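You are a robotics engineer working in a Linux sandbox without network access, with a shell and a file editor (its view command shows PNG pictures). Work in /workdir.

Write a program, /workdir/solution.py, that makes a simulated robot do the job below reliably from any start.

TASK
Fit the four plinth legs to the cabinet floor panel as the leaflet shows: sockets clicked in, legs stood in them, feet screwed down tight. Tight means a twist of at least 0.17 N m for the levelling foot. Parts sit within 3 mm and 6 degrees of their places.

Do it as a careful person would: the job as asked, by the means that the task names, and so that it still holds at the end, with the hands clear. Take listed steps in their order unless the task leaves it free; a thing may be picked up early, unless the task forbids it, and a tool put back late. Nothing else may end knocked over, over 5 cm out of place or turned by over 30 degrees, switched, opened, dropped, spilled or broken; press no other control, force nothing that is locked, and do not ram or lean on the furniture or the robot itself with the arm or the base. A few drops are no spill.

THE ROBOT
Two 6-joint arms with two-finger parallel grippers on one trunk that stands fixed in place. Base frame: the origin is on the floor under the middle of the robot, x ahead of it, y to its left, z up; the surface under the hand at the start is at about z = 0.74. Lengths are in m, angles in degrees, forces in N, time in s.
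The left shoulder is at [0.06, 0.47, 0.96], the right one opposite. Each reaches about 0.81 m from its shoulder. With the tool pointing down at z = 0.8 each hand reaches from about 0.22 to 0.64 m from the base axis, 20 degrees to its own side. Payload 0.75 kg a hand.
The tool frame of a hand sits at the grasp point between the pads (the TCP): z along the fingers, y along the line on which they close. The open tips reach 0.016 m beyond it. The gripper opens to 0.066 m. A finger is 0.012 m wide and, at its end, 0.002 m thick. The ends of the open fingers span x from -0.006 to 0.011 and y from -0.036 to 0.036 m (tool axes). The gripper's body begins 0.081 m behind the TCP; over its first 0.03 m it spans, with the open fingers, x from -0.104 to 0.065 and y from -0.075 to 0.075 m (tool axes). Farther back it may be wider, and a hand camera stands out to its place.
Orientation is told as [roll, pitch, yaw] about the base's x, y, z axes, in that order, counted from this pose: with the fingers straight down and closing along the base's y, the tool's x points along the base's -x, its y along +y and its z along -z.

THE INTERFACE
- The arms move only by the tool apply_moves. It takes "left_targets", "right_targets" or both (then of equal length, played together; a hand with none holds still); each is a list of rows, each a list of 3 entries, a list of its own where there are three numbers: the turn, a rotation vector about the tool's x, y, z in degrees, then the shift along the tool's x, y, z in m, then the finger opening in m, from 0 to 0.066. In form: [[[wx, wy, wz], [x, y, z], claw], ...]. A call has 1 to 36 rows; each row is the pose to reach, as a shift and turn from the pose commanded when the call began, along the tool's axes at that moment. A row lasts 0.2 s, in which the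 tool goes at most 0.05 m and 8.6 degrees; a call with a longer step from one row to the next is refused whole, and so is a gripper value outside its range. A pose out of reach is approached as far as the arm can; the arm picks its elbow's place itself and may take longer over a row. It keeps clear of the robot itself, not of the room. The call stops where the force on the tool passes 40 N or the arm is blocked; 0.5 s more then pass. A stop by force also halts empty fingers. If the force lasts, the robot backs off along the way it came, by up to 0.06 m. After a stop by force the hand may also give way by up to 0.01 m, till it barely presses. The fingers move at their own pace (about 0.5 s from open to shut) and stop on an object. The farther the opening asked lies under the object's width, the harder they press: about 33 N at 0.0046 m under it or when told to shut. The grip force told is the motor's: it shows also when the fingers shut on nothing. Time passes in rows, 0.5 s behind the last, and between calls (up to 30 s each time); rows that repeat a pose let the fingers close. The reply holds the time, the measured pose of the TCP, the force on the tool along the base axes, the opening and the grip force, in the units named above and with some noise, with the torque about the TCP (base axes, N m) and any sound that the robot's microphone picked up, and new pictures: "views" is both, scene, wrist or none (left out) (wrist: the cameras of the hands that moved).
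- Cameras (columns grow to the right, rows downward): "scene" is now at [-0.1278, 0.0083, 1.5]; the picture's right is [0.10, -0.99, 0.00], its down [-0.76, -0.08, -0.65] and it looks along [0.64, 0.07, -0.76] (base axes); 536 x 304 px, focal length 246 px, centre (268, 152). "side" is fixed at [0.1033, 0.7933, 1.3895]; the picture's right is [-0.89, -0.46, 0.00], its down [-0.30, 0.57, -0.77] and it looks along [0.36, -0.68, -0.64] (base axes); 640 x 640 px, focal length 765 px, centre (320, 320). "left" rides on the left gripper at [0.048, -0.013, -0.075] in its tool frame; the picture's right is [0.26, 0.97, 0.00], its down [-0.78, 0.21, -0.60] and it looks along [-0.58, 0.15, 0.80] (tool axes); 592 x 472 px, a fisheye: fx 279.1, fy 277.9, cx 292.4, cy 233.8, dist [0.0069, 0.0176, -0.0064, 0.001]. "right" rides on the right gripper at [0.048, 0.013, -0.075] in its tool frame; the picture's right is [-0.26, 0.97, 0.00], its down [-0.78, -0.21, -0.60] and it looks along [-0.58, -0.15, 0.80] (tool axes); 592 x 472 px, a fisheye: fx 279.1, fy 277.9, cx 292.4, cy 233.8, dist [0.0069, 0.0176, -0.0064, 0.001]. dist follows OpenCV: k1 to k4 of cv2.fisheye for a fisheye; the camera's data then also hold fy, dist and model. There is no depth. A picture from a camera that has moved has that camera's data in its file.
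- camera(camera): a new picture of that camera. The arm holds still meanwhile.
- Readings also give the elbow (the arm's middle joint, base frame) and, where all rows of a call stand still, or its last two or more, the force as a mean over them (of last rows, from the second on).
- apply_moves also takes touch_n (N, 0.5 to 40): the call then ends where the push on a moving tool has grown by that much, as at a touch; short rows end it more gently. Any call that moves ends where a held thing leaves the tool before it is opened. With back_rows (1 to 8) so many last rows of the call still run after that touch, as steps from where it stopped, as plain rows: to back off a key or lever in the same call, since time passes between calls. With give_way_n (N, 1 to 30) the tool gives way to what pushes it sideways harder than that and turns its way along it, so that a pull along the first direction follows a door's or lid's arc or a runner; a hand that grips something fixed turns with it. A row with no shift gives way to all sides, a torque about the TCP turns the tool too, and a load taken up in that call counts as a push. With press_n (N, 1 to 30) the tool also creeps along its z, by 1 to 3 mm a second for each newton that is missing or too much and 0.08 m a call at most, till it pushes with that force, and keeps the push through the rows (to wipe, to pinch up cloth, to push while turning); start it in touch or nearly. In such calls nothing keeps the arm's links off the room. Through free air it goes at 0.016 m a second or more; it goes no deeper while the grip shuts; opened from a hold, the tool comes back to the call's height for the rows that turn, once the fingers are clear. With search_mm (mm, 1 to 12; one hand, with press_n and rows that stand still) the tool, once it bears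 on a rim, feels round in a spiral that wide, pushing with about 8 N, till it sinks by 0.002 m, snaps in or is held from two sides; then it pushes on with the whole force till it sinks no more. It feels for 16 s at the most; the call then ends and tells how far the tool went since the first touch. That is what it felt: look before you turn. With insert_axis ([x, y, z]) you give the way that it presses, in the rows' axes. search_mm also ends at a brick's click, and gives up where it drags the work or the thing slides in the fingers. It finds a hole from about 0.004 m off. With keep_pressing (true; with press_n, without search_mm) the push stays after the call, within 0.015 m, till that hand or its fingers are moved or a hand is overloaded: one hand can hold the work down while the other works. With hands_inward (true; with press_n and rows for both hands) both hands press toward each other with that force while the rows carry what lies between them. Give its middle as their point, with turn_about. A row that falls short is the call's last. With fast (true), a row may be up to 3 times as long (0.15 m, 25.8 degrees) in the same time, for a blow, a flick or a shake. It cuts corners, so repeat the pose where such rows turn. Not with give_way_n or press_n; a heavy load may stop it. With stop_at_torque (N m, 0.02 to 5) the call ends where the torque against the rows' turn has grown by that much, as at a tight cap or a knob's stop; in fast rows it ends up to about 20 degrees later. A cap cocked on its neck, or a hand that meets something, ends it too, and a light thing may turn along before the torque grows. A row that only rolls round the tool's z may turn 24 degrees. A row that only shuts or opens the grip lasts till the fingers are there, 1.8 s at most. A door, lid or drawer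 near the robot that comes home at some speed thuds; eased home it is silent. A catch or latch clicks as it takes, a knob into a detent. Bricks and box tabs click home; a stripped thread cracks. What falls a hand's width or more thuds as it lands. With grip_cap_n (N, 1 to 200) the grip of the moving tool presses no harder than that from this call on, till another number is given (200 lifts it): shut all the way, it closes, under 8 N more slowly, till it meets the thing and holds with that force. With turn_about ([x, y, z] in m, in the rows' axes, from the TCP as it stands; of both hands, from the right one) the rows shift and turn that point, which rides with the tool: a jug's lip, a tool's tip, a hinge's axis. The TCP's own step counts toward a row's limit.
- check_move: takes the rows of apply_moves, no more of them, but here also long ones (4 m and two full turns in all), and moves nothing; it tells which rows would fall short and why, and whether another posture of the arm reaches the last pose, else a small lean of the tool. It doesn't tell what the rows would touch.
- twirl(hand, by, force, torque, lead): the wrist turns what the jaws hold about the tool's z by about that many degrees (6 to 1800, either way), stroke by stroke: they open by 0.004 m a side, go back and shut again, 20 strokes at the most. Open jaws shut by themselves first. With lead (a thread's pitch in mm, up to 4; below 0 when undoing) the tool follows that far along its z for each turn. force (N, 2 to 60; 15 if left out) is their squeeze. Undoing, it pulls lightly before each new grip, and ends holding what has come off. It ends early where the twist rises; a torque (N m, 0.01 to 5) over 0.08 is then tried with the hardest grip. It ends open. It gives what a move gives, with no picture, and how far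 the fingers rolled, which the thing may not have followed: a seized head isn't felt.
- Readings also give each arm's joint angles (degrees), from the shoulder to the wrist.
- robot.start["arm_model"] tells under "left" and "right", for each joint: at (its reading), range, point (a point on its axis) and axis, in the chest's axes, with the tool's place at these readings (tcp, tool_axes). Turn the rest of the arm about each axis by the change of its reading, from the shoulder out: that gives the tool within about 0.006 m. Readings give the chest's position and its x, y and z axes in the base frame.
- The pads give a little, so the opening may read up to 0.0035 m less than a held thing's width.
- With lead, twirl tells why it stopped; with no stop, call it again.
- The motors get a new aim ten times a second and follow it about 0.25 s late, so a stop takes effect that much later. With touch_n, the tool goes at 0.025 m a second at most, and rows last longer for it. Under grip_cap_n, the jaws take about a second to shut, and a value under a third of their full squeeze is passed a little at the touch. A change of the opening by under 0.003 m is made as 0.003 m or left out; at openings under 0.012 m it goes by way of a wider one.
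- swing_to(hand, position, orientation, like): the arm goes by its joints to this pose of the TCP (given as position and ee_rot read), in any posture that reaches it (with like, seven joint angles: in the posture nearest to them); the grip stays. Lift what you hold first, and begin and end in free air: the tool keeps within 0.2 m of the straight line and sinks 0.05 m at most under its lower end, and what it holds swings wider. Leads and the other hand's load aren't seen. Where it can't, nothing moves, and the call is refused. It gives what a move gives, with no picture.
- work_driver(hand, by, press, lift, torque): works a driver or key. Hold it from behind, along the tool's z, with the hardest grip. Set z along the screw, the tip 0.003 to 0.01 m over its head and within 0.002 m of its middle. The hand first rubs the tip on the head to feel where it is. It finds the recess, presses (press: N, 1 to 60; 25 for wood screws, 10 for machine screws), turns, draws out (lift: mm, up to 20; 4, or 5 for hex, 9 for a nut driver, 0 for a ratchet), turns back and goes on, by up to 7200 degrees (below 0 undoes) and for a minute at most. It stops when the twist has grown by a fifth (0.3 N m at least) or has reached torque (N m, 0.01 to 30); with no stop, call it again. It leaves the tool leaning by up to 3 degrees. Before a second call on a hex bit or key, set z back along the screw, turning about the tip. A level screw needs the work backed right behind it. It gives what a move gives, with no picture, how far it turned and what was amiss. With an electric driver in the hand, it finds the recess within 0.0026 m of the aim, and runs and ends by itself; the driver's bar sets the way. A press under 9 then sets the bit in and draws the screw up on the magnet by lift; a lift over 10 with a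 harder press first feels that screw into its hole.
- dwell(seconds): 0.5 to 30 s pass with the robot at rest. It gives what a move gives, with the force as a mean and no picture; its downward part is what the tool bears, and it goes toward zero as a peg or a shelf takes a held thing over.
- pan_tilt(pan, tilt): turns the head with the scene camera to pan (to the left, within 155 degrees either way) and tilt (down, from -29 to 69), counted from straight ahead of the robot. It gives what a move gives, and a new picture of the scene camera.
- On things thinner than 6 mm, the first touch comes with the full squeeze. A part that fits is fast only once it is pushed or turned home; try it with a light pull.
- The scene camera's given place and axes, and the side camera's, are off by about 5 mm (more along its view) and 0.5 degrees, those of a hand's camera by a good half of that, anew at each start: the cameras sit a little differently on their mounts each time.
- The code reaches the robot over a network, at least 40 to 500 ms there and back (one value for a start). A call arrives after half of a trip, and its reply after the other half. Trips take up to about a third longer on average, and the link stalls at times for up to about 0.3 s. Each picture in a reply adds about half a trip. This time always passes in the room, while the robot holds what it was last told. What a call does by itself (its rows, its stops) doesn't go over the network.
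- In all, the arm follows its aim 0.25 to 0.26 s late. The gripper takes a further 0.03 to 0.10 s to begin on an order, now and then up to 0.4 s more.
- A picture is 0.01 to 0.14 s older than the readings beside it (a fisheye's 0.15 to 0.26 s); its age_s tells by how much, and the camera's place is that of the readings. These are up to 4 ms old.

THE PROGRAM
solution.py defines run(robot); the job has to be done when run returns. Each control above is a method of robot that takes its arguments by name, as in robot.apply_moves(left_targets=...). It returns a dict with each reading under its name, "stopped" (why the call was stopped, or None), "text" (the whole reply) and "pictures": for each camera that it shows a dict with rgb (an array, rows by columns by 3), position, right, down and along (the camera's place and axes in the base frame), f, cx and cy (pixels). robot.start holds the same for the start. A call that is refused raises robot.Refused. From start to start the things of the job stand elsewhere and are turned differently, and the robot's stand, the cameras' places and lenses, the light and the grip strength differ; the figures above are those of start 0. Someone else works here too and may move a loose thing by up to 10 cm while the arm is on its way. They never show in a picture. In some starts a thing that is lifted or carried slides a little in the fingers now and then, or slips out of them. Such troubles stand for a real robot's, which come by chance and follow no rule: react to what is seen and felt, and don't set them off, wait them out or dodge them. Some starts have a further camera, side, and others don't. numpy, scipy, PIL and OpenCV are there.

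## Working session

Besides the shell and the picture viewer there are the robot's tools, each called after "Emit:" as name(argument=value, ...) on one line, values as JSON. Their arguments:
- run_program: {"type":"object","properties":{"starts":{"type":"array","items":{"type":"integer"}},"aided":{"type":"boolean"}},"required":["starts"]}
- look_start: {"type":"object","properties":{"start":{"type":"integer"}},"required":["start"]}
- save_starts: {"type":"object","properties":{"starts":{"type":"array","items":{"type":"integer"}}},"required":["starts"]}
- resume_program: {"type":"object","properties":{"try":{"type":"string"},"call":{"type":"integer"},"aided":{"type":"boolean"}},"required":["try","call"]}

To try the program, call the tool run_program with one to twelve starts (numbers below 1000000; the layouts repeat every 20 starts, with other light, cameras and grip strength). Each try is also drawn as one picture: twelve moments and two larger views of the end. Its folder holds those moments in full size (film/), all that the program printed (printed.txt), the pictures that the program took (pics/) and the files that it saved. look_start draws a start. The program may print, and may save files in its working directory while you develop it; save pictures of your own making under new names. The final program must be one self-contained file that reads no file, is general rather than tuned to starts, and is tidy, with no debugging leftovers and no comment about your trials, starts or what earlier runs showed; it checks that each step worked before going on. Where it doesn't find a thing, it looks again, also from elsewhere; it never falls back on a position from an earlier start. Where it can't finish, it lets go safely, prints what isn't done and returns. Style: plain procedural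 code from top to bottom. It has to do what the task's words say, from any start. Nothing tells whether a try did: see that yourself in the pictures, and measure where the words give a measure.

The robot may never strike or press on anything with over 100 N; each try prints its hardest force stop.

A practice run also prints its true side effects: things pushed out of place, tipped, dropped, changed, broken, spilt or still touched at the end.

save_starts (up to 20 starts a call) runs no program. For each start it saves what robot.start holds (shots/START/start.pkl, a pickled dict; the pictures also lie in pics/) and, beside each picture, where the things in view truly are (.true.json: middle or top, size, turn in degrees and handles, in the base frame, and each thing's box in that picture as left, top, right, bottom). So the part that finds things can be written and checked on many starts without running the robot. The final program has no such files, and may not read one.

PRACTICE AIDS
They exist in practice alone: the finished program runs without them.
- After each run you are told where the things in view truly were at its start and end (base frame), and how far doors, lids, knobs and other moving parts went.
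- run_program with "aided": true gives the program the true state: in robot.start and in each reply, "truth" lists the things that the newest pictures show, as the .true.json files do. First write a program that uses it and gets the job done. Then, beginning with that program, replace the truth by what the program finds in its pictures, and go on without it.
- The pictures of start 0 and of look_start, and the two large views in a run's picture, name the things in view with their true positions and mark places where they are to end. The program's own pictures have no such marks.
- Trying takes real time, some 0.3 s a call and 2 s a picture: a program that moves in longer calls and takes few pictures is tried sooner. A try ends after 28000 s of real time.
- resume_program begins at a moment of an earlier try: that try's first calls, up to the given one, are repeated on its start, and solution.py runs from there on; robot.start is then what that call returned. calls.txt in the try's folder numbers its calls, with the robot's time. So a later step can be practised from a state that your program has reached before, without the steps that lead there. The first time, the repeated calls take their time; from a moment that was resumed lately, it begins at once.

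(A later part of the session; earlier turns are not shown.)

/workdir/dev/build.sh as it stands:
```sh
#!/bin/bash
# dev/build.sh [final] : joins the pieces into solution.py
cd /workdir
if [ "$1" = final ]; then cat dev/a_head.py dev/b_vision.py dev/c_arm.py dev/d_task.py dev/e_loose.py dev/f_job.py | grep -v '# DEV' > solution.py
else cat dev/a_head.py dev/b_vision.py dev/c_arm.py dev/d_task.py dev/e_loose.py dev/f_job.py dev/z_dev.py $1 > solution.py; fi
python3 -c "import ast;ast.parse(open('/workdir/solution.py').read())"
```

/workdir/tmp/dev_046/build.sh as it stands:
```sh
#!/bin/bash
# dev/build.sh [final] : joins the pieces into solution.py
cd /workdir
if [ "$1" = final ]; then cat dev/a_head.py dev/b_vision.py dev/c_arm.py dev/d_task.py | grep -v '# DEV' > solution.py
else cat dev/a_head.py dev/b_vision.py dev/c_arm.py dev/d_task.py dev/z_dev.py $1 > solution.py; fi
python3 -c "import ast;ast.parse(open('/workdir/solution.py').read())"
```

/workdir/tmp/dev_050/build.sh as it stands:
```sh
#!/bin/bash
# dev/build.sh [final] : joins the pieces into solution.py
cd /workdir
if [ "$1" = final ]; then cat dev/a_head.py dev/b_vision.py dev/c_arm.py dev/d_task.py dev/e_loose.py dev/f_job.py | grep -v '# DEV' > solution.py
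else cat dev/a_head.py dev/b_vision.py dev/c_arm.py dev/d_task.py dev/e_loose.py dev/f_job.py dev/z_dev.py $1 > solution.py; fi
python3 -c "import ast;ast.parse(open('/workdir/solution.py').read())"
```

```bash
cd /workdir && cat dev/e_loose.py dev/f_job.py
```

```text
# ---------------------------------------------------------------- finding a fallen part

def known_things(arm):
    return [(kind, arm[name] @ frame) for name in BOARDS for kind, frame in group_of(arm, name)]


def ground(things, points):
    """How high the table and these things stand under each point."""
    heights = np.full(len(points), TABLE_Z)
    for kind, frame in things:
        across = np.abs(carry(inv(frame), points)[:, :2])
        for outline, _, top in PRISMS[kind]:
            half = outline.max(0) + 0.002
            within = (across < half).all(1) if kind in BOARDS else norm(across, axis=1) < half[0]
            heights[within] = np.maximum(heights[within], frame[2, 3] + top)
    return heights


def middle_of(kind, part):
    prisms = PRISMS["whole " + kind]
    return carry(part, (0, 0, (prisms[0][1] + prisms[-1][2]) / 2))


def clearance(arm, kind, part):
    """How far a part's lowest point lies above the table or the board under its middle."""
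    corners = [(x, y, z) for outline, *ends in PRISMS["whole " + kind] for x, y in outline for z in ends]
    floor = ground([(name, arm[name]) for name in BOARDS], [middle_of(kind, part)])[0]
    return carry(part, corners)[:, 2].min() - floor


def at_rest(arm, kind, spot, heading, lean, spin):
    """A part that lies on the table or on a board, with its middle over the spot."""
    turned = flat(0, 0, 0, heading) @ pose(turn=(0, lean, 0)) @ flat(0, 0, 0, spin)
    part = pose(spot - middle_of(kind, turned)) @ turned
    return raised(part, -clearance(arm, kind, part))


def new_spots(before, after):
    """Where something dark or grey has come to lie between two pictures of the head camera, the largest first."""
    cell = 0.003
    grid = np.moveaxis(np.mgrid[0.2:0.8:cell, -0.7:0.7:cell, 0:1], 0, -1)[:, :, 0] + (0, 0, RACK_Z)
    first, second = (sample(make_view(picture)["image"][..., AGAINST_GROUND].copy(),
                            pixels(picture, carry(inv(stated_pose(picture)), grid))) for picture in (before, after))
    darker = cv2.blur(first - second, (3, 3)) > 0.14 * first + 0.05
    count, labels = cv2.connectedComponents(cv2.morphologyEx(darker.astype(np.uint8), cv2.MORPH_OPEN, np.ones((4, 4))))
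    patches = sorted((grid[labels == label] for label in range(1, count)), key=len, reverse=True)
    return [patch.mean(0) for patch in patches if len(patch) * cell ** 2 > 0.0004]


def sight_among(arm):
    """The camera's pose and its view, in which the known things count as blocking the sight."""
    view, camera = sight(arm), camera_pose(arm)
    things = [(kind, inv(camera) @ frame) for kind, frame in known_things(arm)]
    parts = [planes for kind, frame in things if kind not in BOARDS for planes in placed(OUTER_HULLS[kind], frame)]
    boards = [planes for kind, frame in things if kind in BOARDS for planes in placed(INNER_HULLS[kind], frame)]
    return camera, dict(view, blockers=view["blockers"] + parts + boards, parts=parts)


def fit_loose(kind, guess, sights, reaches):
    """Fit a part to one sight after another. Returns how well it fits them and its pose."""
    merit = matched = shown = 0
    for camera, view in sights:
        def moved(x):
            return pose(x[:3]) @ turn_about(middle_of(kind, guess), x[3:]) @ guess

        x, count, share = fit_edges(view, lambda eye: group_edges([("whole " + kind, np.eye(4))], eye),
                                    lambda x: inv(camera) @ moved(x), (0.008, 0.008, 0.003, 2.5, 2.5, 12), reaches)
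        matched, shown = matched + count, shown + (count / share if share else 16)
        guess = moved(x) if share > 0.5 else guess
    return 2 * matched - shown, matched / shown, guess


def centred(spot, camera, view):
    """The spot, drawn to the middle of the dark or grey patch near it that no known thing explains."""
    for radius in (0.07, 0.06, 0.05, 0.05):
        points = spot + [(x, y, 0) for ring in np.sqrt(np.linspace(0.01, 1, 30)) for x, y in polygon(48, ring * radius)]
        seen = carry(inv(camera), points)
        patch = (sample(view["colours"]["plastic"], pixels(view, seen)) > 0.3) & ~hidden(2 * seen, view["parts"])
        spot = points[patch].mean(0) if patch.any() else spot
    return spot


def pose_of_loose(arm, kind, spot, sights, homes):
    """How a part lies that shows near the spot, or at one of its homes; None if none does."""
    spot, eye = centred(spot, *sights[0]), sights[0][0][:3, 3]
    for used in (sights[:1], sights):
        guesses = [home @ flat(0, 0, 0, spin) for home in homes for spin in (0, -20, 20)]
        for lean, spin in RESTS[kind]:
            height = middle_of(kind, at_rest(arm, kind, spot, 0, lean, spin))[2]
            in_line = eye + (spot - eye) * (height - eye[2]) / (spot[2] - eye[2])
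            guesses += [at_rest(arm, kind, in_line, heading, lean, spin) for heading in range(0, 360, 30 if lean % 180 else 100)]
        fits = [fit_loose(kind, guess, used, WIDE[1:]) for guess in guesses]
        _, share, part = max(fits, key=lambda fit: fit[0])
        spot = middle_of(kind, part)
    say(arm, " loose", kind, part, share, [(round(f[0]), round(lean_of(f[2]))) for f in sorted(fits, key=lambda f: -f[0])[:6]])  # DEV
    say_truth(kind if kind != "leg" else "plinth", pose(spot))  # DEV
    sunk = -clearance(arm, kind, part)
    return raised(part, sunk * (0 < sunk < 0.006)) if share > 0.52 else None


def facing(arm, spot):
    """A level frame at the spot, its x pointing away from the shoulder."""
    x, y, _ = spot - arm["shoulder"]
    return flat(*spot, math.degrees(math.atan2(y, x)))


def find_loose(arm, kind, homes, before):
    """Look for a fallen part from three sides: where the head camera shows something new, then in its slot."""
    park(arm)
    for spot in new_spots(before, head_picture(arm))[:3] + [np.array((*homes[0][:2, 3], RACK_Z))]:
        say(arm, "spot", spot * 1e3)  # DEV
        sights = []
        for yaw, tilt in ((50, 35), (-50, 35), (0, 0)):
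            travel(arm, within_reach(arm, tool_at(facing(arm, spot), 0, yaw, tilt) @ pose((0, 0, -0.2))), CLEAR_Z)
            sights.insert(0, sight_among(arm))
        part = pose_of_loose(arm, kind, spot, sights, homes)
        if part is not None:
            return part
    raise Stuck(f"a fallen {kind} is not to be found")


# ---------------------------------------------------------------- taking up a fallen part

def hand_points(width):
    """Points on the hand, in tool axes, with the fingers both open round a thing of this width and shut on it."""
    fingers = [(x, side * (gap / 2 + y), 0.016 - 0.081 * back) for back in np.linspace(0, 1, 12) for side in (-1, 1)
               for gap in (width, room_for(width)) for y in (0, 0.003 + 0.034 * back)
               for x in np.linspace(-0.002 - 0.028 * back, 0.01 + 0.025 * back, 3)]
    body = itertools.product(np.linspace(-0.104, 0.065, 9), np.linspace(-0.075, 0.075, 8), np.linspace(-0.081, -0.24, 7))
    return np.array([*fingers, *body])


def room_for(width):
    return min(OPEN, width + 0.014)


def has_room(arm, tool, points):
    """Whether the hand at a pose is within reach and clear of the known things and of the leaflet behind the panel."""
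    if lean_of(tool @ DOWN) > 63 or max(stretch(arm, raised(tool, height)) for height in (0, 0.05)) > LONGEST_REACH:
        return False
    points = carry(tool, points)
    if (points[:, 2] < ground(known_things(arm), points) + 0.001).any():
        return False
    return KDTree(arm["behind"][:, :2]).query(points[:, :2])[0].min() > 0.01


def can_reach(arm, tool):
    """Whether the joints let the hand come down to a pose."""
    hover = within_reach(arm, tool @ pose((0, 0, -0.08)))
    rows = [rows_to(arm, target)[-1] for target in (within_reach(arm, raised(hover, 1.0 - hover[2, 3])), hover, tool)]
    return "fall short" not in arm["robot"].check_move(**{arm["hand"] + "_targets": rows})["text"]


def plan_regrip(arm, kind, part, seat):
    """The best grip to be had on a loose part, the width that it holds and whether the part can be fitted so."""
    options, first, step = [], GRIP_YAWS[kind][0], max(step for *_, step in HANDLES[kind])
    for yaw, tilt in itertools.product(range(first, first + 360, step), GRIP_TILTS[kind]):
        grip = tool_at(np.eye(4), GRIP_Z[kind], yaw, tilt)
        options.append((2 * tilt + best_spin(arm, kind, seat, grip)[0], grip, GRIP_WIDTH[kind], True))
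    for rank, (height, width, step) in enumerate(HANDLES[kind]):
        for yaw, tilt, depth in itertools.product(range(first, first + 360, step), range(0, 181, 10), (0.004, 0.008, 0.012)):
            grip = tool_at(np.eye(4), height, yaw, tilt) @ pose((-0.004, 0, -depth))
            options.append((300 + 3 * max(tilt, 60 * (kind == "leg")) + 100 * rank + 4000 * depth, grip, width, False))
    options.sort(key=lambda option: option[0] + lean_of(part @ option[1] @ DOWN) + abs(yaw_of(part @ option[1])) / 10)
    hands = {width: hand_points(width) for _, width, _ in HANDLES[kind]}
    for _, grip, width, final in options:
        if has_room(arm, part @ grip, hands[width]) and can_reach(arm, part @ grip):
            return grip, width, final
    raise Stuck(f"a fallen {kind} lies where the hand cannot take it")


def places_to_lay(arm, lean):
    """The free places on the boards for the held part at this lean, the handiest for the next grip first."""
    (kind, grip), places = arm["held"], []
    hand, things = hand_points(GRIP_WIDTH[kind]), known_things(arm)
    spots = [carry(arm["panel"], (x, SIDE[arm["hand"]] * y, 0)) for x in (-0.07, -0.03, 0.01) for y in np.linspace(-0.04, 0.12, 5)]
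    spots += [carry(arm["rack"], (x, 0, 0)) for x in (-0.04, 0.043) if kind == "foot"]
    for spot, heading in itertools.product(spots, range(-90, 91, 15)):
        part = at_rest(arm, kind, spot, heading, lean, -yaw_of(inv(grip)))
        ends = carry(part, [(0, 0, 0), (0, 0, GRIP_Z[kind])])
        around = np.vstack([end + np.c_[polygon(16, radius), np.zeros(16)] for end in ends for radius in (0.02, 0.045)])
        if np.ptp(ground(things, around)) < 0.001:
            next_grip = tool_at(flat(*ends[1], heading), 0.004, 0, -40)
            places.append((stretch(arm, next_grip) - has_room(arm, next_grip, hand), part))
    return [part for _, part in sorted(places, key=lambda place: place[0])]


def lay_down(arm):
    """Lay the held part on a board, as upright as the hand can, for a new grip from its other side."""
    (kind, grip), hand = arm["held"], hand_points(OPEN)
    for lean in LAY_LEANS[kind]:
        for part in places_to_lay(arm, lean):
            tool = raised(part @ inv(grip), 0.002)
            if has_room(arm, tool, hand) and can_reach(arm, tool):
                say(arm, " lay", lean, tool, turn_of(tool @ DOWN))  # DEV
                travel(arm, within_reach(arm, raised(tool, 0.04)), 1.0)
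                settle(arm, raised(tool, 0.01), 0.003, 3)
                settle(arm, raised(tool, -0.001), 0.002, 3)
                let_go(arm)
                return
    raise Stuck(f"a fallen {kind} cannot be turned upright")


def pick_up(arm, kind, column, seat, before):
    """Take up a fallen part, laying it down and gripping it anew till the grip is fit for the seat."""
    for _ in range(8):
        part = find_loose(arm, kind, (arm["rack"] @ rack_place(kind, column), seat), before)
        above = tool_pose(arm)
        grip, width, final = plan_regrip(arm, kind, part, seat)
        say(arm, " regrip", final, "in part", grip, "tool", part @ grip, turn_of(part @ grip @ DOWN))  # DEV
        travel(arm, within_reach(arm, part @ grip @ pose((0, 0, -0.08))), 1.0)
        for back in (0.08, 0.045):
            settle(arm, within_reach(arm, part @ grip @ pose((0, 0, -back))), 0.004, 3)
            _, share, part = fit_loose(kind, part, [sight_among(arm)], FINE)
            say(arm, "  refit", part, share)  # DEV
        if share < 0.5:
            continue
        set_opening(arm, room_for(width))
        if grasp(arm, kind, part, grip, width):
            if final and in_seat(arm, seat):
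                return
            lift(arm)
            travel(arm, within_reach(arm, raised(above, 1.0 - above[2, 3])), 1.0)
            if final:
                return
            lay_down(arm)
    raise Stuck(f"a fallen {kind} could not be taken up")


# ---------------------------------------------------------------- one part from rack to seat

def fit(arm, kind, corner):
    column = min((column for other, column in arm["stock"] if other == kind), key=lambda c: c * SIDE[arm["hand"]])
    seat, before = arm["panel"] @ corner_place(corner, kind), head_picture(arm)
    for falls in range(6):
        try:
            if falls:
                pick_up(arm, kind, column, seat, before)
            else:
                take(arm, kind, column, seat)
            insert(arm, corner, falls > 0)
            break
        except Dropped:
            say(arm, "DROPPED", kind, tool_pose(arm))  # DEV
            let_go(arm)
    else:
        raise Stuck(f"the {kind} keeps slipping out of the fingers")
    done = True
    if kind == "foot":
        foot, arm["held"] = part_pose(arm), None
        set_opening(arm, OPEN)
        done = screw_down(arm, foot)
    elif kind == "leg":
        push(arm, 10, 10)
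        push(arm, 6, 5)
    let_go(arm)
    arm["fitted"].append((kind, corner))
    if not (seated(arm, kind, corner) and done):
        arm["fitted"].pop()
        raise Stuck(f"the {kind} is not home")


# ---------------------------------------------------------------- moving the panel

def outline_of(frame, half):
    return carry(frame, np.c_[rectangle(*half), np.zeros(4)])[:, :2]


def rack_gap(arm, panel):
    """How far the panel keeps from the arm's rack."""
    gaps = []
    for first, first_half, second, second_half in ((panel, PANEL_HALF, arm["rack"], RACK_HALF),
                                                   (arm["rack"], RACK_HALF, panel, PANEL_HALF)):
        corners = outline_of(inv(first) @ second, second_half)
        gaps += [*corners.min(0) - first_half, *-corners.max(0) - first_half]
    return max(gaps)


def crowding(arms, shift):
    """How much too near the panel comes to the racks and the leaflet on its way through a shift."""
    gaps = []
    for arm, part in itertools.product(arms, (0.5, 1)):
        panel = arm["panel"] @ partway(shift, part)
        gaps += [rack_gap(arm, panel), (np.abs(carry(inv(panel), arm["behind"])[:, :2]) - PANEL_HALF).max(1).min()]
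    return max(0.0, 0.008 - min(gaps))


def screwing_pose(arm, panel):
    return tool_at(panel @ corner_place((FAR, SIDE[arm["hand"]]), "foot"), GRIP_Z["foot"] + 0.045)


def short_of_askew(panel):
    return max(0.0, ASKEW - abs(yaw_of(panel)))


def partway(shift, part):
    return pose(part * shift[:3, 3], part * turn_of(shift))


def plan_pull(arms):
    """The least shift of the panel, in its own frame, that sets it askew with its far corners within easy reach
    and that a straight push can undo."""
    def cost(shift):
        end = arms[0]["panel"] @ shift
        back, aside = (inv(end) @ arms[0]["home"])[:2, 3]
        total = norm(shift[:2, 3]) + abs(yaw_of(shift)) * 0.003 + 2 * max(0.0, abs(aside) - 0.015)
        total += 0.04 * short_of_askew(end)
        total += 5 * max(0.0, NEAREST_X - outline_of(end, PANEL_HALF)[:, 0].min())
        for arm in arms:
            gap = min(rack_gap(arm, arm["panel"] @ partway(shift, part)) for part in (0.5, 1))
            total += 20 * max(0.0, stretch(arm, screwing_pose(arm, arm["panel"] @ shift)) + 0.012 - LONGEST_REACH)
            total += 20 * max(0.0, 0.015 - gap) + 5 * max(0.0, 0.012 - rack_gap(arm, end @ flat(back, 0, 0)))
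        return total

    return min((flat(x, y, 0, yaw) for x in np.arange(0, -0.22, -0.01) for y in np.arange(-0.07, 0.071, 0.01)
                for yaw in range(-28, 13, 2)), key=cost)


def move_both(arms, targets, pace):
    count = max(len(rows_to(arm, target, pace)) for arm, target in zip(arms, targets))
    rows = {arm["hand"] + "_targets": rows_to(arm, target, pace, count) for arm, target in zip(arms, targets)}
    reading = arms[0]["robot"].apply_moves(views="none", **rows)
    for arm in arms:
        arm["reading"] = reading
        trace_move(arm, rows[arm["hand"] + "_targets"], {})  # DEV


def hover_hook(arm, hook):
    """Bring the shut fingers just over a near socket."""
    for _ in range(3):
        overlook(arm, "panel", hook[:3, 3])
        settle(arm, within_reach(arm, raised(arm["panel"] @ hook, 0.05)), 0.005)
        if find(arm, "panel", sight(arm)):
            set_opening(arm, 0.0)
            settle(arm, raised(arm["panel"] @ hook, 0.02), 0.002)
            return
    raise Stuck("the panel is not to be found")


def pull_panel(arms):
    """Draw the panel nearer, with the shut fingers of each hand in a near socket."""
    hooks = [tool_at(corner_place((NEAR, SIDE[arm["hand"]]), "socket"), 0.034) @ pose((-0.003, 0, 0)) for arm in arms]
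    for arm, hook in zip(arms, hooks):
        hover_hook(arm, hook)
        settle(arm, arm["panel"] @ hook, 0.003, 3)
    shift = plan_pull(arms)
    say(None, "pull", shift)  # DEV
    steps = 3 + int((norm(shift[:3, 3]) + abs(yaw_of(shift)) * 0.003) / 0.015)
    for part in (*np.linspace(0, 1, steps)[1:], 1.0):
        move_both(arms, [arm["panel"] @ partway(shift, part) @ hook for arm, hook in zip(arms, hooks)], 0.006)
    ends = [pose((0.004, 0, 0)) @ tool_pose(arm) for arm in arms]
    for height in (0.004, 0.01, 0.02, 0.07):
        move_both(arms, [raised(end, height) for end in ends], 0.02)
    for arm in arms:
        arm["panel"] = arm["panel"] @ shift
        set_opening(arm, OPEN)
        if not seated(arm, "socket", (NEAR, SIDE[arm["hand"]])):
            raise Stuck("a socket came loose")
        say(arm, " stretch", stretch(arm, screwing_pose(arm, arm["panel"])) * 1e3, "gap", rack_gap(arm, arm["panel"]) * 1e3)  # DEV
        park(arm)


def on_arc(distance, bend):
    """The shift after a push along an arc that bends by so many degrees a metre."""
    return flat(distance, distance * math.radians(bend * distance) / 2, 0, bend * distance)


def plan_turn(arms):
    """The push near a corner, as distance and bend, that sets the panel askew."""
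    def cost(option):
        shift = on_arc(*option)
        return option[0] + 0.001 * short_of_askew(arms[0]["panel"] @ shift) ** 2 + crowding(arms, shift)

    return min(itertools.product(np.arange(0, 0.04, 0.002), (-500, 500)), key=cost)


def plan_return(arms):
    """The push, as distance and bend, that brings the panel nearest to where it was at first and leaves it askew."""
    def cost(option):
        shift = on_arc(*option)
        end = arms[0]["panel"] @ shift
        miss = norm((end - arms[0]["home"])[:2, 3])
        total = miss + 5 * max(0.0, miss - 0.028) + 2 * crowding(arms, shift)
        return total + 0.005 * short_of_askew(end) + 0.0002 * abs(option[1])

    return min(itertools.product(np.arange(0, 0.22, 0.005), (0, -20, 20, -40, 40)), key=cost)


def push_panel(arms, plan):
    """Push the panel as planned, with open fingers against its near edge, until little is left to do."""
    for _ in range(3):
        distance, bend = plan(arms)
        aside = -math.radians(bend) * FRICTION_RADIUS ** 2
        stroke = distance * (1 + (aside / FRICTION_RADIUS) ** 2)
        say(None, "push", distance * 1e3, bend, arms[0]["panel"], "off home", inv(arms[0]["home"]) @ arms[0]["panel"], crowding(arms, on_arc(distance, bend)) * 1e3)  # DEV
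        if stroke < 0.015:
            return
        arm, other = arms if aside > -0.05 else arms[::-1]
        known, spot = arm["panel"], (-0.1, 0.05 * SIDE[arm["hand"]] + aside / 2, 0)
        overlook(arm, "panel", spot)
        before, pusher = arm["panel"], tool_at(flat(-PANEL_HALF[0] - 0.006, aside, 0), 0.004)
        start = before @ flat(-0.014, 0, 0) @ pusher
        travel(arm, raised(start, 0.04), CLEAR_Z)
        settle(arm, start, 0.002)
        if tool_pose(arm)[2, 3] < start[2, 3] + 0.005 and norm((before - known)[:2, 3]) < 0.025:
            for part in (*np.linspace(0, 1, 2 + int(stroke / 0.015))[1:], 1.0):
                arm["panel"] = before @ on_arc(part * distance, bend)
                if move(arm, arm["panel"] @ pusher, 0.006)["stopped"]:
                    break
        move(arm, pose((-0.02, 0, 0.01)) @ tool_pose(arm))
        overlook(arm, "panel", spot)
        other["panel"] = other["panel"] @ inv(known) @ arm["panel"]
        park(arm)


# ---------------------------------------------------------------- the job

def withdraw(arm):
    """Put back what the hand still holds and take the hand away."""
    try:
        if arm["held"]:
            travel(arm, raised(arm["taken at"], 0.05), CARRY_Z[arm["held"][0]])
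            move(arm, arm["taken at"], touch_n=15)
    except Dropped as trouble:
        print("While putting a part back,", trouble)
    if arm["opening"] < OPEN:
        let_go(arm)
    park(arm)


def run(robot):
    robot = Recorder(robot)  # DEV
    fitted = []
    arms = [dict(make_arm(robot, hand), fitted=fitted, stock=[(kind, column) for kind in RACK_ROWS for column in (-1, 1)])
            for hand in HANDS]
    try:
        for arm in arms:
            park(arm)
        for arm in arms:
            survey(arm, "rack")
            calibrate(arm)
            park(arm)
            arm["home"], arm["behind"] = arm["panel"], taken_behind(arm)
        push_panel(arms, plan_turn)
        for kind, row in STEPS:
            if (kind, row) == ("socket", FAR):
                pull_panel(arms)
            for arm in arms:
                fit(arm, kind, (row, SIDE[arm["hand"]]))
                park(arm)
        push_panel(arms, plan_return)
        print("Done: four sockets are clicked in, four legs stand in them and four feet are tight.")
    except (Stuck, robot.Refused) as trouble:
        left = [f"{'far' if row == FAR else 'near'} {hand} {kind}" for kind, row in STEPS for hand in HANDS
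                if (kind, (row, SIDE[hand])) not in fitted]
        print(f"Stopped: {trouble}. Not done: {', '.join(left) or 'pushing the panel back'}.")
        say(None, "STOPPED")  # DEV
        for arm in arms:
            withdraw(arm)
```

```bash
cd /workdir && dev/build.sh && wc -l solution.py && mkdir -p tmp/dev_055 && cp dev/[a-f]_*.py dev/z_dev.py tmp/dev_055/ && ls runs | tail -5 && df -h /workdir | tail -1 && cat dev/ev.py
```

```text
1580 solution.py
053_start9
054_start14
054_start3
054_start5
054_start9
/dev/vda        252G  8.6G   73G  11% /
"""python3 dev/ev.py RUNPREFIX : events per run"""
import sys, glob, pickle, re, numpy as np
for d in sorted(glob.glob(f'/workdir/runs/{sys.argv[1]}_start*'), key=lambda s: int(s.split('start')[1])):
    T = open(d + '/trace.txt').read().split('\n')
    print('==', d.split('/')[-1], [l for l in T if l and not l[:4].strip().isdigit()])
    L = pickle.load(open(d + '/log.pkl', 'rb')); last = {}
    for i, (n, k, r) in enumerate(L):
        for x in r.get('truth') or []:
            if 'rack' in x['name'] or 'panel' in x['name']:
                key = x['name'][-5:] + ('' if 'panel' in x['name'] else 'L' if x['centre'][1] > 0 else 'R')
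                if key in last:
                    dd = (np.array(x['centre'][:2]) - last[key][1]['centre'][:2]) * 1e3
                    if np.hypot(*dd) > 7: print(f'     moved {key} {last[key][0]}-{i} t={r.get("time")} {dd.round()} {x["yaw"] - last[key][1]["yaw"]}')
                last[key] = (i, x)
        if r.get('heard') and r['heard'] != 'snap': print('     heard', i, r['heard'])
    for l in T:
        m = re.search(r'held \w+ \[(.*?)\] \[(.*?)\]', l)
        big = m and (max(abs(float(v)) for v in m[1].split()) > 2.5 or max(abs(float(v)) for v in m[2].split()[:2]) > 2.5)
        if 'FAILED' in l or big or ('stopped in' in l and 'it sank' not in l) or ('went since' in l and 'it sank' not in l): print(l[:220])
```

Emit:
run_program(starts=[203,204,205,206,207,208,209,210,211,217,200,212], aided=false)

```text
start 203: the program ran to its end; ended at 1663 s after 940 calls; force stops 0; side effects: none; picture: runs/055_start203/film.png
truly, at the start (base frame, m): cabinet floor panel middle [0.463, 0.045, 0.749], turned -94.0 degrees; plinth leg middle [0.553, 0.471, 0.796], turned -78.0 degrees; plinth leg middle [0.59, -0.283, 0.796], turned -83.0 degrees; plinth leg middle [0.57, 0.39, 0.796], turned -78.0 degrees; plinth leg middle [0.6, -0.364, 0.796], turned -83.0 degrees; leg socket middle [0.386, 0.435, 0.776], turned -78.0 degrees; levelling foot middle [0.47, 0.453, 0.764], turned -78.0 degrees; leg socket middle [0.421, -0.303, 0.776], turned -83.0 degrees; levelling foot middle [0.505, -0.293, 0.764], turned -83.0 degrees; leg socket middle [0.403, 0.355, 0.776], turned -78.0 degrees; levelling foot middle [0.486, 0.373, 0.764], turned -78.0 degrees; leg socket middle [0.431, -0.384, 0.776], turned -83.0 degrees; levelling foot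 middle [0.515, -0.374, 0.764], turned -83.0 degrees; parts rack middle [0.478, 0.413, 0.754], turned -78.0 degrees; parts rack middle [0.51, -0.333, 0.754], turned -83.0 degrees
truly, at the end (base frame, m): cabinet floor panel middle [0.462, 0.035, 0.749], turned -106.0 degrees; plinth leg middle [0.424, 0.205, 0.816], turned -105.0 degrees; plinth leg middle [0.499, -0.137, 0.816], turned -106.0 degrees; plinth leg middle [0.582, 0.162, 0.816], turned -46.0 degrees; plinth leg middle [0.341, -0.092, 0.816], turned -106.0 degrees; leg socket middle [0.582, 0.162, 0.767], turned -106.0 degrees; levelling foot middle [0.424, 0.205, 0.865], turned -75.0 degrees; leg socket middle [0.341, -0.093, 0.767], turned -106.0 degrees; levelling foot middle [0.499, -0.137, 0.865], turned -76.0 degrees; leg socket middle [0.424, 0.206, 0.767], turned -105.0 degrees; levelling foot middle [0.582, 0.162, 0.865], turned -76.0 degrees; leg socket middle [0.499, -0.137, 0.767], turned -106.0 degrees; levelling foot middle [0.341, -0.092, 0.865], turned -75.0 degrees; parts rack middle [0.477, 0.414, 0.754], turned -79.0 degrees; parts rack middle [0.507, -0.334, 0.754], turned -83.0 degrees
Done: four sockets are clicked in, four legs stand in them and four feet are tight.

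start 204: the program ran to its end; ended at 1513 s after 848 calls; force stops 0; side effects: none; picture: runs/055_start204/film.png
truly, at the start (base frame, m): cabinet floor panel middle [0.481, 0.043, 0.749], turned -95.0 degrees; plinth leg middle [0.65, 0.417, 0.796], turned -90.0 degrees; plinth leg middle [0.564, -0.28, 0.796], turned -92.0 degrees; plinth leg middle [0.649, 0.335, 0.796], turned -90.0 degrees; plinth leg middle [0.562, -0.362, 0.796], turned -92.0 degrees; leg socket middle [0.48, 0.418, 0.776], turned -90.0 degrees; levelling foot middle [0.565, 0.417, 0.764], turned -90.0 degrees; leg socket middle [0.394, -0.275, 0.776], turned -92.0 degrees; levelling foot middle [0.479, -0.277, 0.764], turned -92.0 degrees; leg socket middle [0.479, 0.336, 0.776], turned -90.0 degrees; levelling foot middle [0.564, 0.335, 0.764], turned -90.0 degrees; leg socket middle [0.392, -0.357, 0.776], turned -92.0 degrees; levelling foot middle [0.477, -0.359, 0.764], turned -92.0 degrees; parts rack middle [0.564, 0.376, 0.754], turned -90.0 degrees; parts rack middle [0.478, -0.318, 0.754], turned -92.0 degrees
truly, at the end (base frame, m): cabinet floor panel middle [0.483, 0.053, 0.749], turned -103.0 degrees; plinth leg middle [0.438, 0.223, 0.816], turned -103.0 degrees; plinth leg middle [0.527, -0.116, 0.816], turned -103.0 degrees; plinth leg middle [0.598, 0.186, 0.816], turned -103.0 degrees; plinth leg middle [0.368, -0.078, 0.816], turned -103.0 degrees; leg socket middle [0.598, 0.186, 0.767], turned -103.0 degrees; levelling foot middle [0.438, 0.223, 0.865], turned -104.0 degrees; leg socket middle [0.368, -0.079, 0.767], turned -103.0 degrees; levelling foot middle [0.527, -0.116, 0.865], turned -103.0 degrees; leg socket middle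 [0.439, 0.223, 0.767], turned -103.0 degrees; levelling foot middle [0.598, 0.186, 0.865], turned -103.0 degrees; leg socket middle [0.528, -0.116, 0.767], turned -103.0 degrees; levelling foot middle [0.368, -0.078, 0.865], turned -104.0 degrees; parts rack middle [0.474, -0.319, 0.754], turned -91.0 degrees; parts rack middle [0.556, 0.377, 0.754], turned -90.0 degrees
Done: four sockets are clicked in, four legs stand in them and four feet are tight.

start 205: the program ran to its end; ended at 1816 s after 902 calls; force stops 0; side effects: none; picture: runs/055_start205/film.png
truly, at the start (base frame, m): cabinet floor panel middle [0.5, 0.036, 0.749], turned -96.0 degrees; plinth leg middle [0.538, 0.437, 0.796], turned -113.0 degrees; plinth leg middle [0.519, -0.289, 0.796], turned -94.0 degrees; plinth leg middle [0.506, 0.362, 0.796], turned -113.0 degrees; plinth leg middle [0.513, -0.371, 0.796], turned -94.0 degrees; leg socket middle [0.381, 0.504, 0.776], turned -113.0 degrees; levelling foot middle [0.46, 0.471, 0.764], turned -113.0 degrees; leg socket middle [0.349, -0.278, 0.776], turned -94.0 degrees; levelling foot middle [0.434, -0.283, 0.764], turned -94.0 degrees; leg socket middle [0.349, 0.429, 0.776], turned -113.0 degrees; levelling foot middle [0.428, 0.395, 0.764], turned -113.0 degrees; leg socket middle [0.344, -0.359, 0.776], turned -94.0 degrees; levelling foot middle [0.428, -0.365, 0.764], turned -94.0 degrees; parts rack middle [0.444, 0.433, 0.754], turned -113.0 degrees
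truly, at the end (base frame, m): cabinet floor panel middle [0.498, 0.042, 0.749], turned -105.0 degrees; plinth leg middle [0.459, 0.213, 0.816], turned -105.0 degrees; plinth leg middle [0.536, -0.129, 0.816], turned -105.0 degrees; plinth leg middle [0.617, 0.171, 0.816], turned -105.0 degrees; plinth leg middle [0.378, -0.086, 0.816], turned -105.0 degrees; leg socket middle [0.618, 0.17, 0.767], turned -105.0 degrees; levelling foot middle [0.459, 0.213, 0.865], turned -105.0 degrees; leg socket middle [0.379, -0.086, 0.767], turned -105.0 degrees; levelling foot middle [0.536, -0.129, 0.865], turned -105.0 degrees; leg socket middle [0.46, 0.213, 0.767], turned -105.0 degrees; levelling foot middle [0.617, 0.171, 0.865], turned -105.0 degrees; leg socket middle [0.537, -0.129, 0.767], turned -105.0 degrees; levelling foot middle [0.378, -0.086, 0.865], turned -105.0 degrees; parts rack middle [0.437, 0.434, 0.754], turned -113.0 degrees; parts rack middle [0.428, -0.326, 0.754], turned -94.0 degrees
Done: four sockets are clicked in, four legs stand in them and four feet are tight.

start 206: the program ran to its end; ended at 1540 s after 848 calls; force stops 0; side effects: none; picture: runs/055_start206/film.png
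truly, at the start (base frame, m): cabinet floor panel middle [0.468, 0.055, 0.749], turned -101.0 degrees; plinth leg middle [0.656, 0.478, 0.796], turned -83.0 degrees; plinth leg middle [0.499, -0.283, 0.796], turned -88.0 degrees; plinth leg middle [0.666, 0.396, 0.796], turned -83.0 degrees; plinth leg middle [0.501, -0.365, 0.796], turned -88.0 degrees; leg socket middle [0.487, 0.457, 0.776], turned -83.0 degrees; levelling foot middle [0.572, 0.468, 0.764], turned -83.0 degrees; leg socket middle [0.329, -0.289, 0.776], turned -88.0 degrees; levelling foot middle [0.414, -0.286, 0.764], turned -88.0 degrees; leg socket middle [0.497, 0.376, 0.776], turned -83.0 degrees; levelling foot middle [0.582, 0.386, 0.764], turned -83.0 degrees; leg socket middle [0.331, -0.371, 0.776], turned -88.0 degrees; levelling foot middle [0.416, -0.368, 0.764], turned -88.0 degrees; parts rack middle [0.577, 0.427, 0.754], turned -83.0 degrees; parts rack middle [0.415, -0.327, 0.754], turned -88.0 degrees
truly, at the end (base frame, m): cabinet floor panel middle [0.47, 0.047, 0.749], turned -103.0 degrees; plinth leg middle [0.425, 0.216, 0.816], turned -103.0 degrees; plinth leg middle [0.514, -0.122, 0.816], turned -104.0 degrees; plinth leg middle [0.585, 0.179, 0.816], turned -103.0 degrees; plinth leg middle [0.354, -0.085, 0.816], turned -103.0 degrees; leg socket middle [0.585, 0.179, 0.767], turned -103.0 degrees; levelling foot middle [0.425, 0.216, 0.865], turned -73.0 degrees; leg socket middle [0.355, -0.085, 0.767], turned -103.0 degrees; levelling foot middle [0.514, -0.122, 0.865], turned -74.0 degrees; leg socket middle [0.425, 0.217, 0.767], turned -103.0 degrees; levelling foot middle [0.585, 0.179, 0.865], turned -71.0 degrees; leg socket middle [0.514, -0.122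, 0.767], turned -104.0 degrees; levelling foot middle [0.354, -0.085, 0.865], turned -76.0 degrees; parts rack middle [0.412, -0.328, 0.754], turned -87.0 degrees; parts rack middle [0.567, 0.428, 0.754], turned -83.0 degrees
Done: four sockets are clicked in, four legs stand in them and four feet are tight.

start 207: the program ran to its end; ended at 1659 s after 890 calls; force stops 0; side effects: none; picture: runs/055_start207/film.png
truly, at the start (base frame, m): cabinet floor panel middle [0.53, 0.029, 0.749], turned -92.0 degrees; plinth leg middle [0.67, 0.441, 0.796], turned -104.0 degrees; plinth leg middle [0.568, -0.282, 0.796], turned -92.0 degrees; plinth leg middle [0.65, 0.361, 0.796], turned -104.0 degrees; plinth leg middle [0.565, -0.364, 0.796], turned -92.0 degrees; leg socket middle [0.504, 0.481, 0.776], turned -104.0 degrees; levelling foot middle [0.587, 0.461, 0.764], turned -104.0 degrees; leg socket middle [0.398, -0.276, 0.776], turned -92.0 degrees; levelling foot middle [0.483, -0.279, 0.764], turned -92.0 degrees; leg socket middle [0.485, 0.401, 0.776], turned -104.0 degrees; levelling foot middle [0.567, 0.381, 0.764], turned -104.0 degrees; leg socket middle [0.395, -0.358, 0.776], turned -92.0 degrees; levelling foot middle [0.48, -0.361, 0.764], turned -92.0 degrees; parts rack middle [0.577, 0.421, 0.754], turned -104.0 degrees
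truly, at the end (base frame, m): cabinet floor panel middle [0.53, 0.029, 0.749], turned -105.0 degrees; plinth leg middle [0.491, 0.199, 0.816], turned -105.0 degrees; plinth leg middle [0.568, -0.142, 0.816], turned -106.0 degrees; plinth leg middle [0.649, 0.157, 0.816], turned -105.0 degrees; plinth leg middle [0.41, -0.099, 0.816], turned -105.0 degrees; leg socket middle [0.65, 0.157, 0.767], turned -105.0 degrees; levelling foot middle [0.491, 0.199, 0.865], turned -105.0 degrees; leg socket middle [0.41, -0.099, 0.767], turned -105.0 degrees; levelling foot middle [0.568, -0.142, 0.865], turned -105.0 degrees; leg socket middle [0.491, 0.2, 0.767], turned -105.0 degrees; levelling foot middle [0.649, 0.157, 0.865], turned -105.0 degrees; leg socket middle [0.568, -0.142, 0.767], turned -106.0 degrees; levelling foot middle [0.41, -0.099, 0.865], turned -105.0 degrees; parts rack middle [0.477, -0.322, 0.754], turned -91.0 degrees; parts rack middle [0.568, 0.423, 0.754], turned -104.0 degrees
Done: four sockets are clicked in, four legs stand in them and four feet are tight.

start 208: the program ran to its end; ended at 1585 s after 854 calls; force stops 0; side effects: none; picture: runs/055_start208/film.png
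truly, at the start (base frame, m): cabinet floor panel middle [0.48, 0.042, 0.749], turned -98.0 degrees; plinth leg middle [0.557, 0.419, 0.796], turned -109.0 degrees; plinth leg middle [0.64, -0.289, 0.796], turned -91.0 degrees; plinth leg middle [0.53, 0.342, 0.796], turned -109.0 degrees; plinth leg middle [0.638, -0.371, 0.796], turned -91.0 degrees; leg socket middle [0.397, 0.475, 0.776], turned -109.0 degrees; levelling foot middle [0.477, 0.447, 0.764], turned -109.0 degrees; leg socket middle [0.47, -0.285, 0.776], turned -91.0 degrees; levelling foot middle [0.555, -0.287, 0.764], turned -91.0 degrees; leg socket middle [0.37, 0.398, 0.776], turned -109.0 degrees; levelling foot middle [0.45, 0.37, 0.764], turned -109.0 degrees; leg socket middle [0.468, -0.367, 0.776], turned -91.0 degrees; levelling foot middle [0.553, -0.369, 0.764], turned -91.0 degrees; parts rack middle [0.463, 0.408, 0.754], turned -109.0 degrees; parts rack middle [0.554, -0.328, 0.754], turned -91.0 degrees
truly, at the end (base frame, m): cabinet floor panel middle [0.481, 0.035, 0.749], turned -103.0 degrees; plinth leg middle [0.435, 0.204, 0.816], turned -103.0 degrees; plinth leg middle [0.527, -0.134, 0.816], turned -102.0 degrees; plinth leg middle [0.595, 0.168, 0.816], turned -103.0 degrees; plinth leg middle [0.367, -0.097, 0.816], turned -103.0 degrees; leg socket middle [0.596, 0.168, 0.767], turned -103.0 degrees; levelling foot middle [0.435, 0.204, 0.865], turned -103.0 degrees; leg socket middle [0.367, -0.098, 0.767], turned -103.0 degrees; levelling foot middle [0.527, -0.134, 0.865], turned -103.0 degrees; leg socket middle [0.436, 0.205, 0.767], turned -103.0 degrees; levelling foot middle [0.595, 0.168, 0.865], turned -102.0 degrees; leg socket middle [0.527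, -0.134, 0.767], turned -102.0 degrees; levelling foot middle [0.367, -0.097, 0.865], turned -73.0 degrees; parts rack middle [0.456, 0.411, 0.754], turned -109.0 degrees; parts rack middle [0.544, -0.33, 0.754], turned -91.0 degrees
Done: four sockets are clicked in, four legs stand in them and four feet are tight.

start 209: the program ran to its end; ended at 1774 s after 878 calls; force stops 0; side effects: none; picture: runs/055_start209/film.png
truly, at the start (base frame, m): cabinet floor panel middle [0.472, 0.041, 0.749], turned -89.0 degrees; plinth leg middle [0.609, 0.445, 0.796], turned -85.0 degrees; plinth leg middle [0.5, -0.29, 0.796], turned -94.0 degrees; plinth leg middle [0.617, 0.363, 0.796], turned -85.0 degrees; plinth leg middle [0.494, -0.372, 0.796], turned -94.0 degrees; leg socket middle [0.44, 0.43, 0.776], turned -85.0 degrees; levelling foot middle [0.525, 0.437, 0.764], turned -85.0 degrees; leg socket middle [0.33, -0.278, 0.776], turned -94.0 degrees; levelling foot middle [0.415, -0.284, 0.764], turned -94.0 degrees; leg socket middle [0.447, 0.348, 0.776], turned -85.0 degrees; levelling foot middle [0.532, 0.356, 0.764], turned -85.0 degrees; leg socket middle [0.325, -0.36, 0.776], turned -94.0 degrees; levelling foot middle [0.409, -0.366, 0.764], turned -94.0 degrees; parts rack middle [0.412, -0.325, 0.754], turned -94.0 degrees; parts rack middle [0.528, 0.397, 0.754], turned -85.0 degrees
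truly, at the end (base frame, m): cabinet floor panel middle [0.471, 0.044, 0.749], turned -104.0 degrees; plinth leg middle [0.429, 0.214, 0.816], turned -104.0 degrees; plinth leg middle [0.513, -0.126, 0.816], turned -104.0 degrees; plinth leg middle [0.588, 0.175, 0.816], turned -104.0 degrees; plinth leg middle [0.354, -0.086, 0.816], turned -104.0 degrees; leg socket middle [0.588, 0.174, 0.767], turned -104.0 degrees; levelling foot middle [0.429, 0.214, 0.865], turned -74.0 degrees; leg socket middle [0.354, -0.086, 0.767], turned -104.0 degrees; levelling foot middle [0.513, -0.126, 0.865], turned -105.0 degrees; leg socket middle [0.429, 0.214, 0.767], turned -104.0 degrees; levelling foot middle [0.588, 0.175, 0.865], turned -74.0 degrees; leg socket middle [0.513, -0.126, 0.767], turned -104.0 degrees; levelling foot middle [0.354, -0.086, 0.865], turned -105.0 degrees; parts rack middle [0.407, -0.329, 0.754], turned -93.0 degrees; parts rack middle [0.525, 0.397, 0.754], turned -85.0 degrees
Done: four sockets are clicked in, four legs stand in them and four feet are tight.

start 210: the program ran to its end; ended at 247 s after 156 calls; force stops 0; side effects: none; picture: runs/055_start210/film.png
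truly, at the start (base frame, m): cabinet floor panel middle [0.467, 0.057, 0.749], turned -92.0 degrees; plinth leg middle [0.635, 0.458, 0.796], turned -80.0 degrees; plinth leg middle [0.499, -0.267, 0.796], turned -87.0 degrees; plinth leg middle [0.649, 0.377, 0.796], turned -80.0 degrees; plinth leg middle [0.503, -0.349, 0.796], turned -87.0 degrees; leg socket middle [0.468, 0.428, 0.776], turned -80.0 degrees; levelling foot middle [0.552, 0.443, 0.764], turned -80.0 degrees; leg socket middle [0.329, -0.277, 0.776], turned -87.0 degrees; levelling foot middle [0.414, -0.272, 0.764], turned -87.0 degrees; leg socket middle [0.482, 0.348, 0.776], turned -80.0 degrees; levelling foot middle [0.566, 0.362, 0.764], turned -80.0 degrees; leg socket middle [0.334, -0.359, 0.776], turned -87.0 degrees; levelling foot middle [0.418, -0.354, 0.764], turned -87.0 degrees; parts rack middle [0.559, 0.403, 0.754], turned -80.0 degrees
truly, at the end (base frame, m): cabinet floor panel middle [0.488, 0.046, 0.749], turned -100.0 degrees; plinth leg middle [0.635, 0.458, 0.796], turned -80.0 degrees; plinth leg middle [0.498, -0.268, 0.796], turned -87.0 degrees; plinth leg middle [0.649, 0.377, 0.796], turned -80.0 degrees; plinth leg middle [0.503, -0.35, 0.796], turned -87.0 degrees; leg socket middle [0.468, 0.429, 0.776], turned -80.0 degrees; levelling foot middle [0.551, 0.444, 0.764], turned -80.0 degrees; leg socket middle [0.334, -0.279, 0.776], turned -87.0 degrees; levelling foot middle [0.414, -0.273, 0.764], turned -87.0 degrees; leg socket middle [0.435, 0.213, 0.767], turned -100.0 degrees; levelling foot middle [0.565, 0.363, 0.764], turned -80.0 degrees; leg socket middle [0.334, -0.36, 0.776], turned -87.0 degrees; levelling foot middle [0.419, -0.355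, 0.764], turned -87.0 degrees; parts rack middle [0.416, -0.314, 0.754], turned -87.0 degrees; parts rack middle [0.558, 0.403, 0.754], turned -80.0 degrees
Stopped: 34 is not a number from 1 to 30. Not done: near right socket, far left socket, far right socket, far left leg, far right leg, near left leg, near right leg, far left foot, far right foot, near left foot, near right foot.

start 211: the program ran to its end; ended at 1524 s after 853 calls; force stops 0; side effects: none; picture: runs/055_start211/film.png
truly, at the start (base frame, m): cabinet floor panel middle [0.526, 0.059, 0.749], turned -95.0 degrees; plinth leg middle [0.544, 0.439, 0.796], turned -86.0 degrees; plinth leg middle [0.608, -0.267, 0.796], turned -90.0 degrees; plinth leg middle [0.549, 0.357, 0.796], turned -86.0 degrees; plinth leg middle [0.609, -0.349, 0.796], turned -90.0 degrees; leg socket middle [0.374, 0.428, 0.776], turned -86.0 degrees; levelling foot middle [0.459, 0.433, 0.764], turned -86.0 degrees; leg socket middle [0.438, -0.268, 0.776], turned -90.0 degrees; levelling foot middle [0.523, -0.268, 0.764], turned -90.0 degrees; leg socket middle [0.379, 0.346, 0.776], turned -86.0 degrees; levelling foot middle [0.464, 0.352, 0.764], turned -86.0 degrees; leg socket middle [0.439, -0.35, 0.776], turned -90.0 degrees; levelling foot middle [0.524, -0.35, 0.764], turned -90.0 degrees; parts rack middle [0.461, 0.393, 0.754], turned -86.0 degrees
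truly, at the end (base frame, m): cabinet floor panel middle [0.517, 0.025, 0.749], turned -102.0 degrees; plinth leg middle [0.469, 0.194, 0.816], turned -102.0 degrees; plinth leg middle [0.564, -0.143, 0.816], turned -103.0 degrees; plinth leg middle [0.63, 0.16, 0.816], turned -102.0 degrees; plinth leg middle [0.404, -0.108, 0.816], turned -102.0 degrees; leg socket middle [0.63, 0.159, 0.767], turned -102.0 degrees; levelling foot middle [0.469, 0.194, 0.865], turned -72.0 degrees; leg socket middle [0.404, -0.109, 0.767], turned -102.0 degrees; levelling foot middle [0.564, -0.143, 0.865], turned -102.0 degrees; leg socket middle [0.47, 0.194, 0.767], turned -102.0 degrees; levelling foot middle [0.63, 0.16, 0.865], turned -73.0 degrees; leg socket middle [0.564, -0.144, 0.767], turned -102.0 degrees; levelling foot middle [0.404, -0.108, 0.865], turned -72.0 degrees; parts rack middle [0.456, 0.393, 0.754], turned -87.0 degrees; parts rack middle [0.512, -0.313, 0.754], turned -89.0 degrees
Done: four sockets are clicked in, four legs stand in them and four feet are tight.

start 217: the program ran to its end; ended at 1574 s after 885 calls; force stops 0; side effects: none; picture: runs/055_start217/film.png
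truly, at the start (base frame, m): cabinet floor panel middle [0.532, 0.059, 0.749], turned -93.0 degrees; plinth leg middle [0.589, 0.442, 0.796], turned -86.0 degrees; plinth leg middle [0.589, -0.239, 0.796], turned -83.0 degrees; plinth leg middle [0.594, 0.36, 0.796], turned -86.0 degrees; plinth leg middle [0.598, -0.321, 0.796], turned -83.0 degrees; leg socket middle [0.42, 0.431, 0.776], turned -86.0 degrees; levelling foot middle [0.504, 0.436, 0.764], turned -86.0 degrees; leg socket middle [0.42, -0.259, 0.776], turned -83.0 degrees; levelling foot middle [0.504, -0.249, 0.764], turned -83.0 degrees; leg socket middle [0.425, 0.349, 0.776], turned -86.0 degrees; levelling foot middle [0.51, 0.354, 0.764], turned -86.0 degrees; leg socket middle [0.429, -0.34, 0.776], turned -83.0 degrees; levelling foot middle [0.514, -0.33, 0.764], turned -83.0 degrees; parts rack middle [0.507, 0.395, 0.754], turned -86.0 degrees; parts rack middle [0.509, -0.29, 0.754], turned -83.0 degrees
truly, at the end (base frame, m): cabinet floor panel middle [0.51, 0.04, 0.749], turned -101.0 degrees; plinth leg middle [0.458, 0.207, 0.816], turned -101.0 degrees; plinth leg middle [0.562, -0.128, 0.816], turned -101.0 degrees; plinth leg middle [0.619, 0.177, 0.816], turned -100.0 degrees; plinth leg middle [0.401, -0.097, 0.816], turned -101.0 degrees; leg socket middle [0.62, 0.177, 0.767], turned -100.0 degrees; levelling foot middle [0.458, 0.207, 0.865], turned -70.0 degrees; leg socket middle [0.401, -0.098, 0.767], turned -101.0 degrees; levelling foot middle [0.562, -0.128, 0.865], turned -71.0 degrees; leg socket middle [0.458, 0.207, 0.767], turned -101.0 degrees; levelling foot middle [0.619, 0.177, 0.865], turned -71.0 degrees; leg socket middle [0.562, -0.128, 0.767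], turned -101.0 degrees; levelling foot middle [0.401, -0.097, 0.865], turned -71.0 degrees; parts rack middle [0.498, 0.396, 0.754], turned -86.0 degrees; parts rack middle [0.499, -0.293, 0.754], turned -84.0 degrees
Done: four sockets are clicked in, four legs stand in them and four feet are tight.

start 200: the program ran to its end; ended at 1682 s after 860 calls; force stops 0; side effects: none; picture: runs/055_start200/film.png
truly, at the start (base frame, m): cabinet floor panel middle [0.529, 0.057, 0.749], turned -81.0 degrees; plinth leg middle [0.558, 0.435, 0.796], turned -107.0 degrees; plinth leg middle [0.542, -0.249, 0.796], turned -77.0 degrees; plinth leg middle [0.534, 0.357, 0.796], turned -107.0 degrees; plinth leg middle [0.56, -0.329, 0.796], turned -77.0 degrees; leg socket middle [0.396, 0.485, 0.776], turned -107.0 degrees; levelling foot middle [0.477, 0.46, 0.764], turned -107.0 degrees; leg socket middle [0.376, -0.287, 0.776], turned -77.0 degrees; levelling foot middle [0.459, -0.268, 0.764], turned -77.0 degrees; leg socket middle [0.371, 0.407, 0.776], turned -107.0 degrees; levelling foot middle [0.452, 0.382, 0.764], turned -107.0 degrees; leg socket middle [0.394, -0.367, 0.776], turned -77.0 degrees; levelling foot middle [0.477, -0.348, 0.764], turned -77.0 degrees; parts rack middle [0.465, 0.421, 0.754], turned -107.0 degrees
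truly, at the end (base frame, m): cabinet floor panel middle [0.515, 0.03, 0.749], turned -102.0 degrees; plinth leg middle [0.467, 0.198, 0.816], turned -102.0 degrees; plinth leg middle [0.562, -0.139, 0.816], turned -42.0 degrees; plinth leg middle [0.627, 0.164, 0.816], turned -102.0 degrees; plinth leg middle [0.402, -0.104, 0.816], turned -42.0 degrees; leg socket middle [0.628, 0.164, 0.767], turned -102.0 degrees; levelling foot middle [0.467, 0.198, 0.865], turned -102.0 degrees; leg socket middle [0.402, -0.105, 0.767], turned -102.0 degrees; levelling foot middle [0.562, -0.139, 0.865], turned -72.0 degrees; leg socket middle [0.468, 0.198, 0.767], turned -102.0 degrees; levelling foot middle [0.627, 0.164, 0.865], turned -102.0 degrees; leg socket middle [0.562, -0.139, 0.767], turned -102.0 degrees; levelling foot middle [0.402, -0.104, 0.865], turned -72.0 degrees; parts rack middle [0.458, 0.422, 0.754], turned -107.0 degrees; parts rack middle [0.458, -0.311, 0.754], turned -77.0 degrees
Done: four sockets are clicked in, four legs stand in them and four feet are tight.

start 212: the program ran to its end; ended at 1824 s after 861 calls; force stops 0; side effects: none; picture: runs/055_start212/film.png
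truly, at the start (base frame, m): cabinet floor panel middle [0.471, 0.016, 0.749], turned -85.0 degrees; plinth leg middle [0.577, 0.413, 0.796], turned -80.0 degrees; plinth leg middle [0.551, -0.274, 0.796], turned -65.0 degrees; plinth leg middle [0.591, 0.333, 0.796], turned -80.0 degrees; plinth leg middle [0.586, -0.348, 0.796], turned -65.0 degrees; leg socket middle [0.409, 0.383, 0.776], turned -80.0 degrees; levelling foot middle [0.493, 0.398, 0.764], turned -80.0 degrees; leg socket middle [0.397, -0.345, 0.776], turned -65.0 degrees; levelling foot middle [0.474, -0.309, 0.764], turned -65.0 degrees; leg socket middle [0.424, 0.302, 0.776], turned -80.0 degrees; levelling foot middle [0.508, 0.318, 0.764], turned -80.0 degrees; leg socket middle [0.431, -0.419, 0.776], turned -65.0 degrees; levelling foot middle [0.508, -0.384, 0.764], turned -65.0 degrees; parts rack middle [0.5, 0.358, 0.754], turned -80.0 degrees; parts rack middle [0.491, -0.346, 0.754], turned -65.0 degrees
truly, at the end (base frame, m): cabinet floor panel middle [0.473, -0.006, 0.749], turned -77.0 degrees; plinth leg middle [0.358, 0.126, 0.816], turned -77.0 degrees; plinth leg middle [0.587, -0.139, 0.816], turned -77.0 degrees; plinth leg middle [0.517, 0.163, 0.816], turned -77.0 degrees; plinth leg middle [0.427, -0.176, 0.816], turned -77.0 degrees; leg socket middle [0.518, 0.163, 0.767], turned -77.0 degrees; levelling foot middle [0.358, 0.126, 0.865], turned -77.0 degrees; leg socket middle [0.427, -0.176, 0.767], turned -77.0 degrees; levelling foot middle [0.587, -0.139, 0.865], turned -78.0 degrees; leg socket middle [0.358, 0.126, 0.767], turned -77.0 degrees; levelling foot middle [0.517, 0.163, 0.865], turned -77.0 degrees; leg socket middle [0.587, -0.139, 0.767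], turned -77.0 degrees; levelling foot middle [0.427, -0.176, 0.865], turned -76.0 degrees; parts rack middle [0.494, 0.359, 0.754], turned -80.0 degrees; parts rack middle [0.487, -0.348, 0.754], turned -65.0 degrees
Done: four sockets are clicked in, four legs stand in them and four feet are tight.
```

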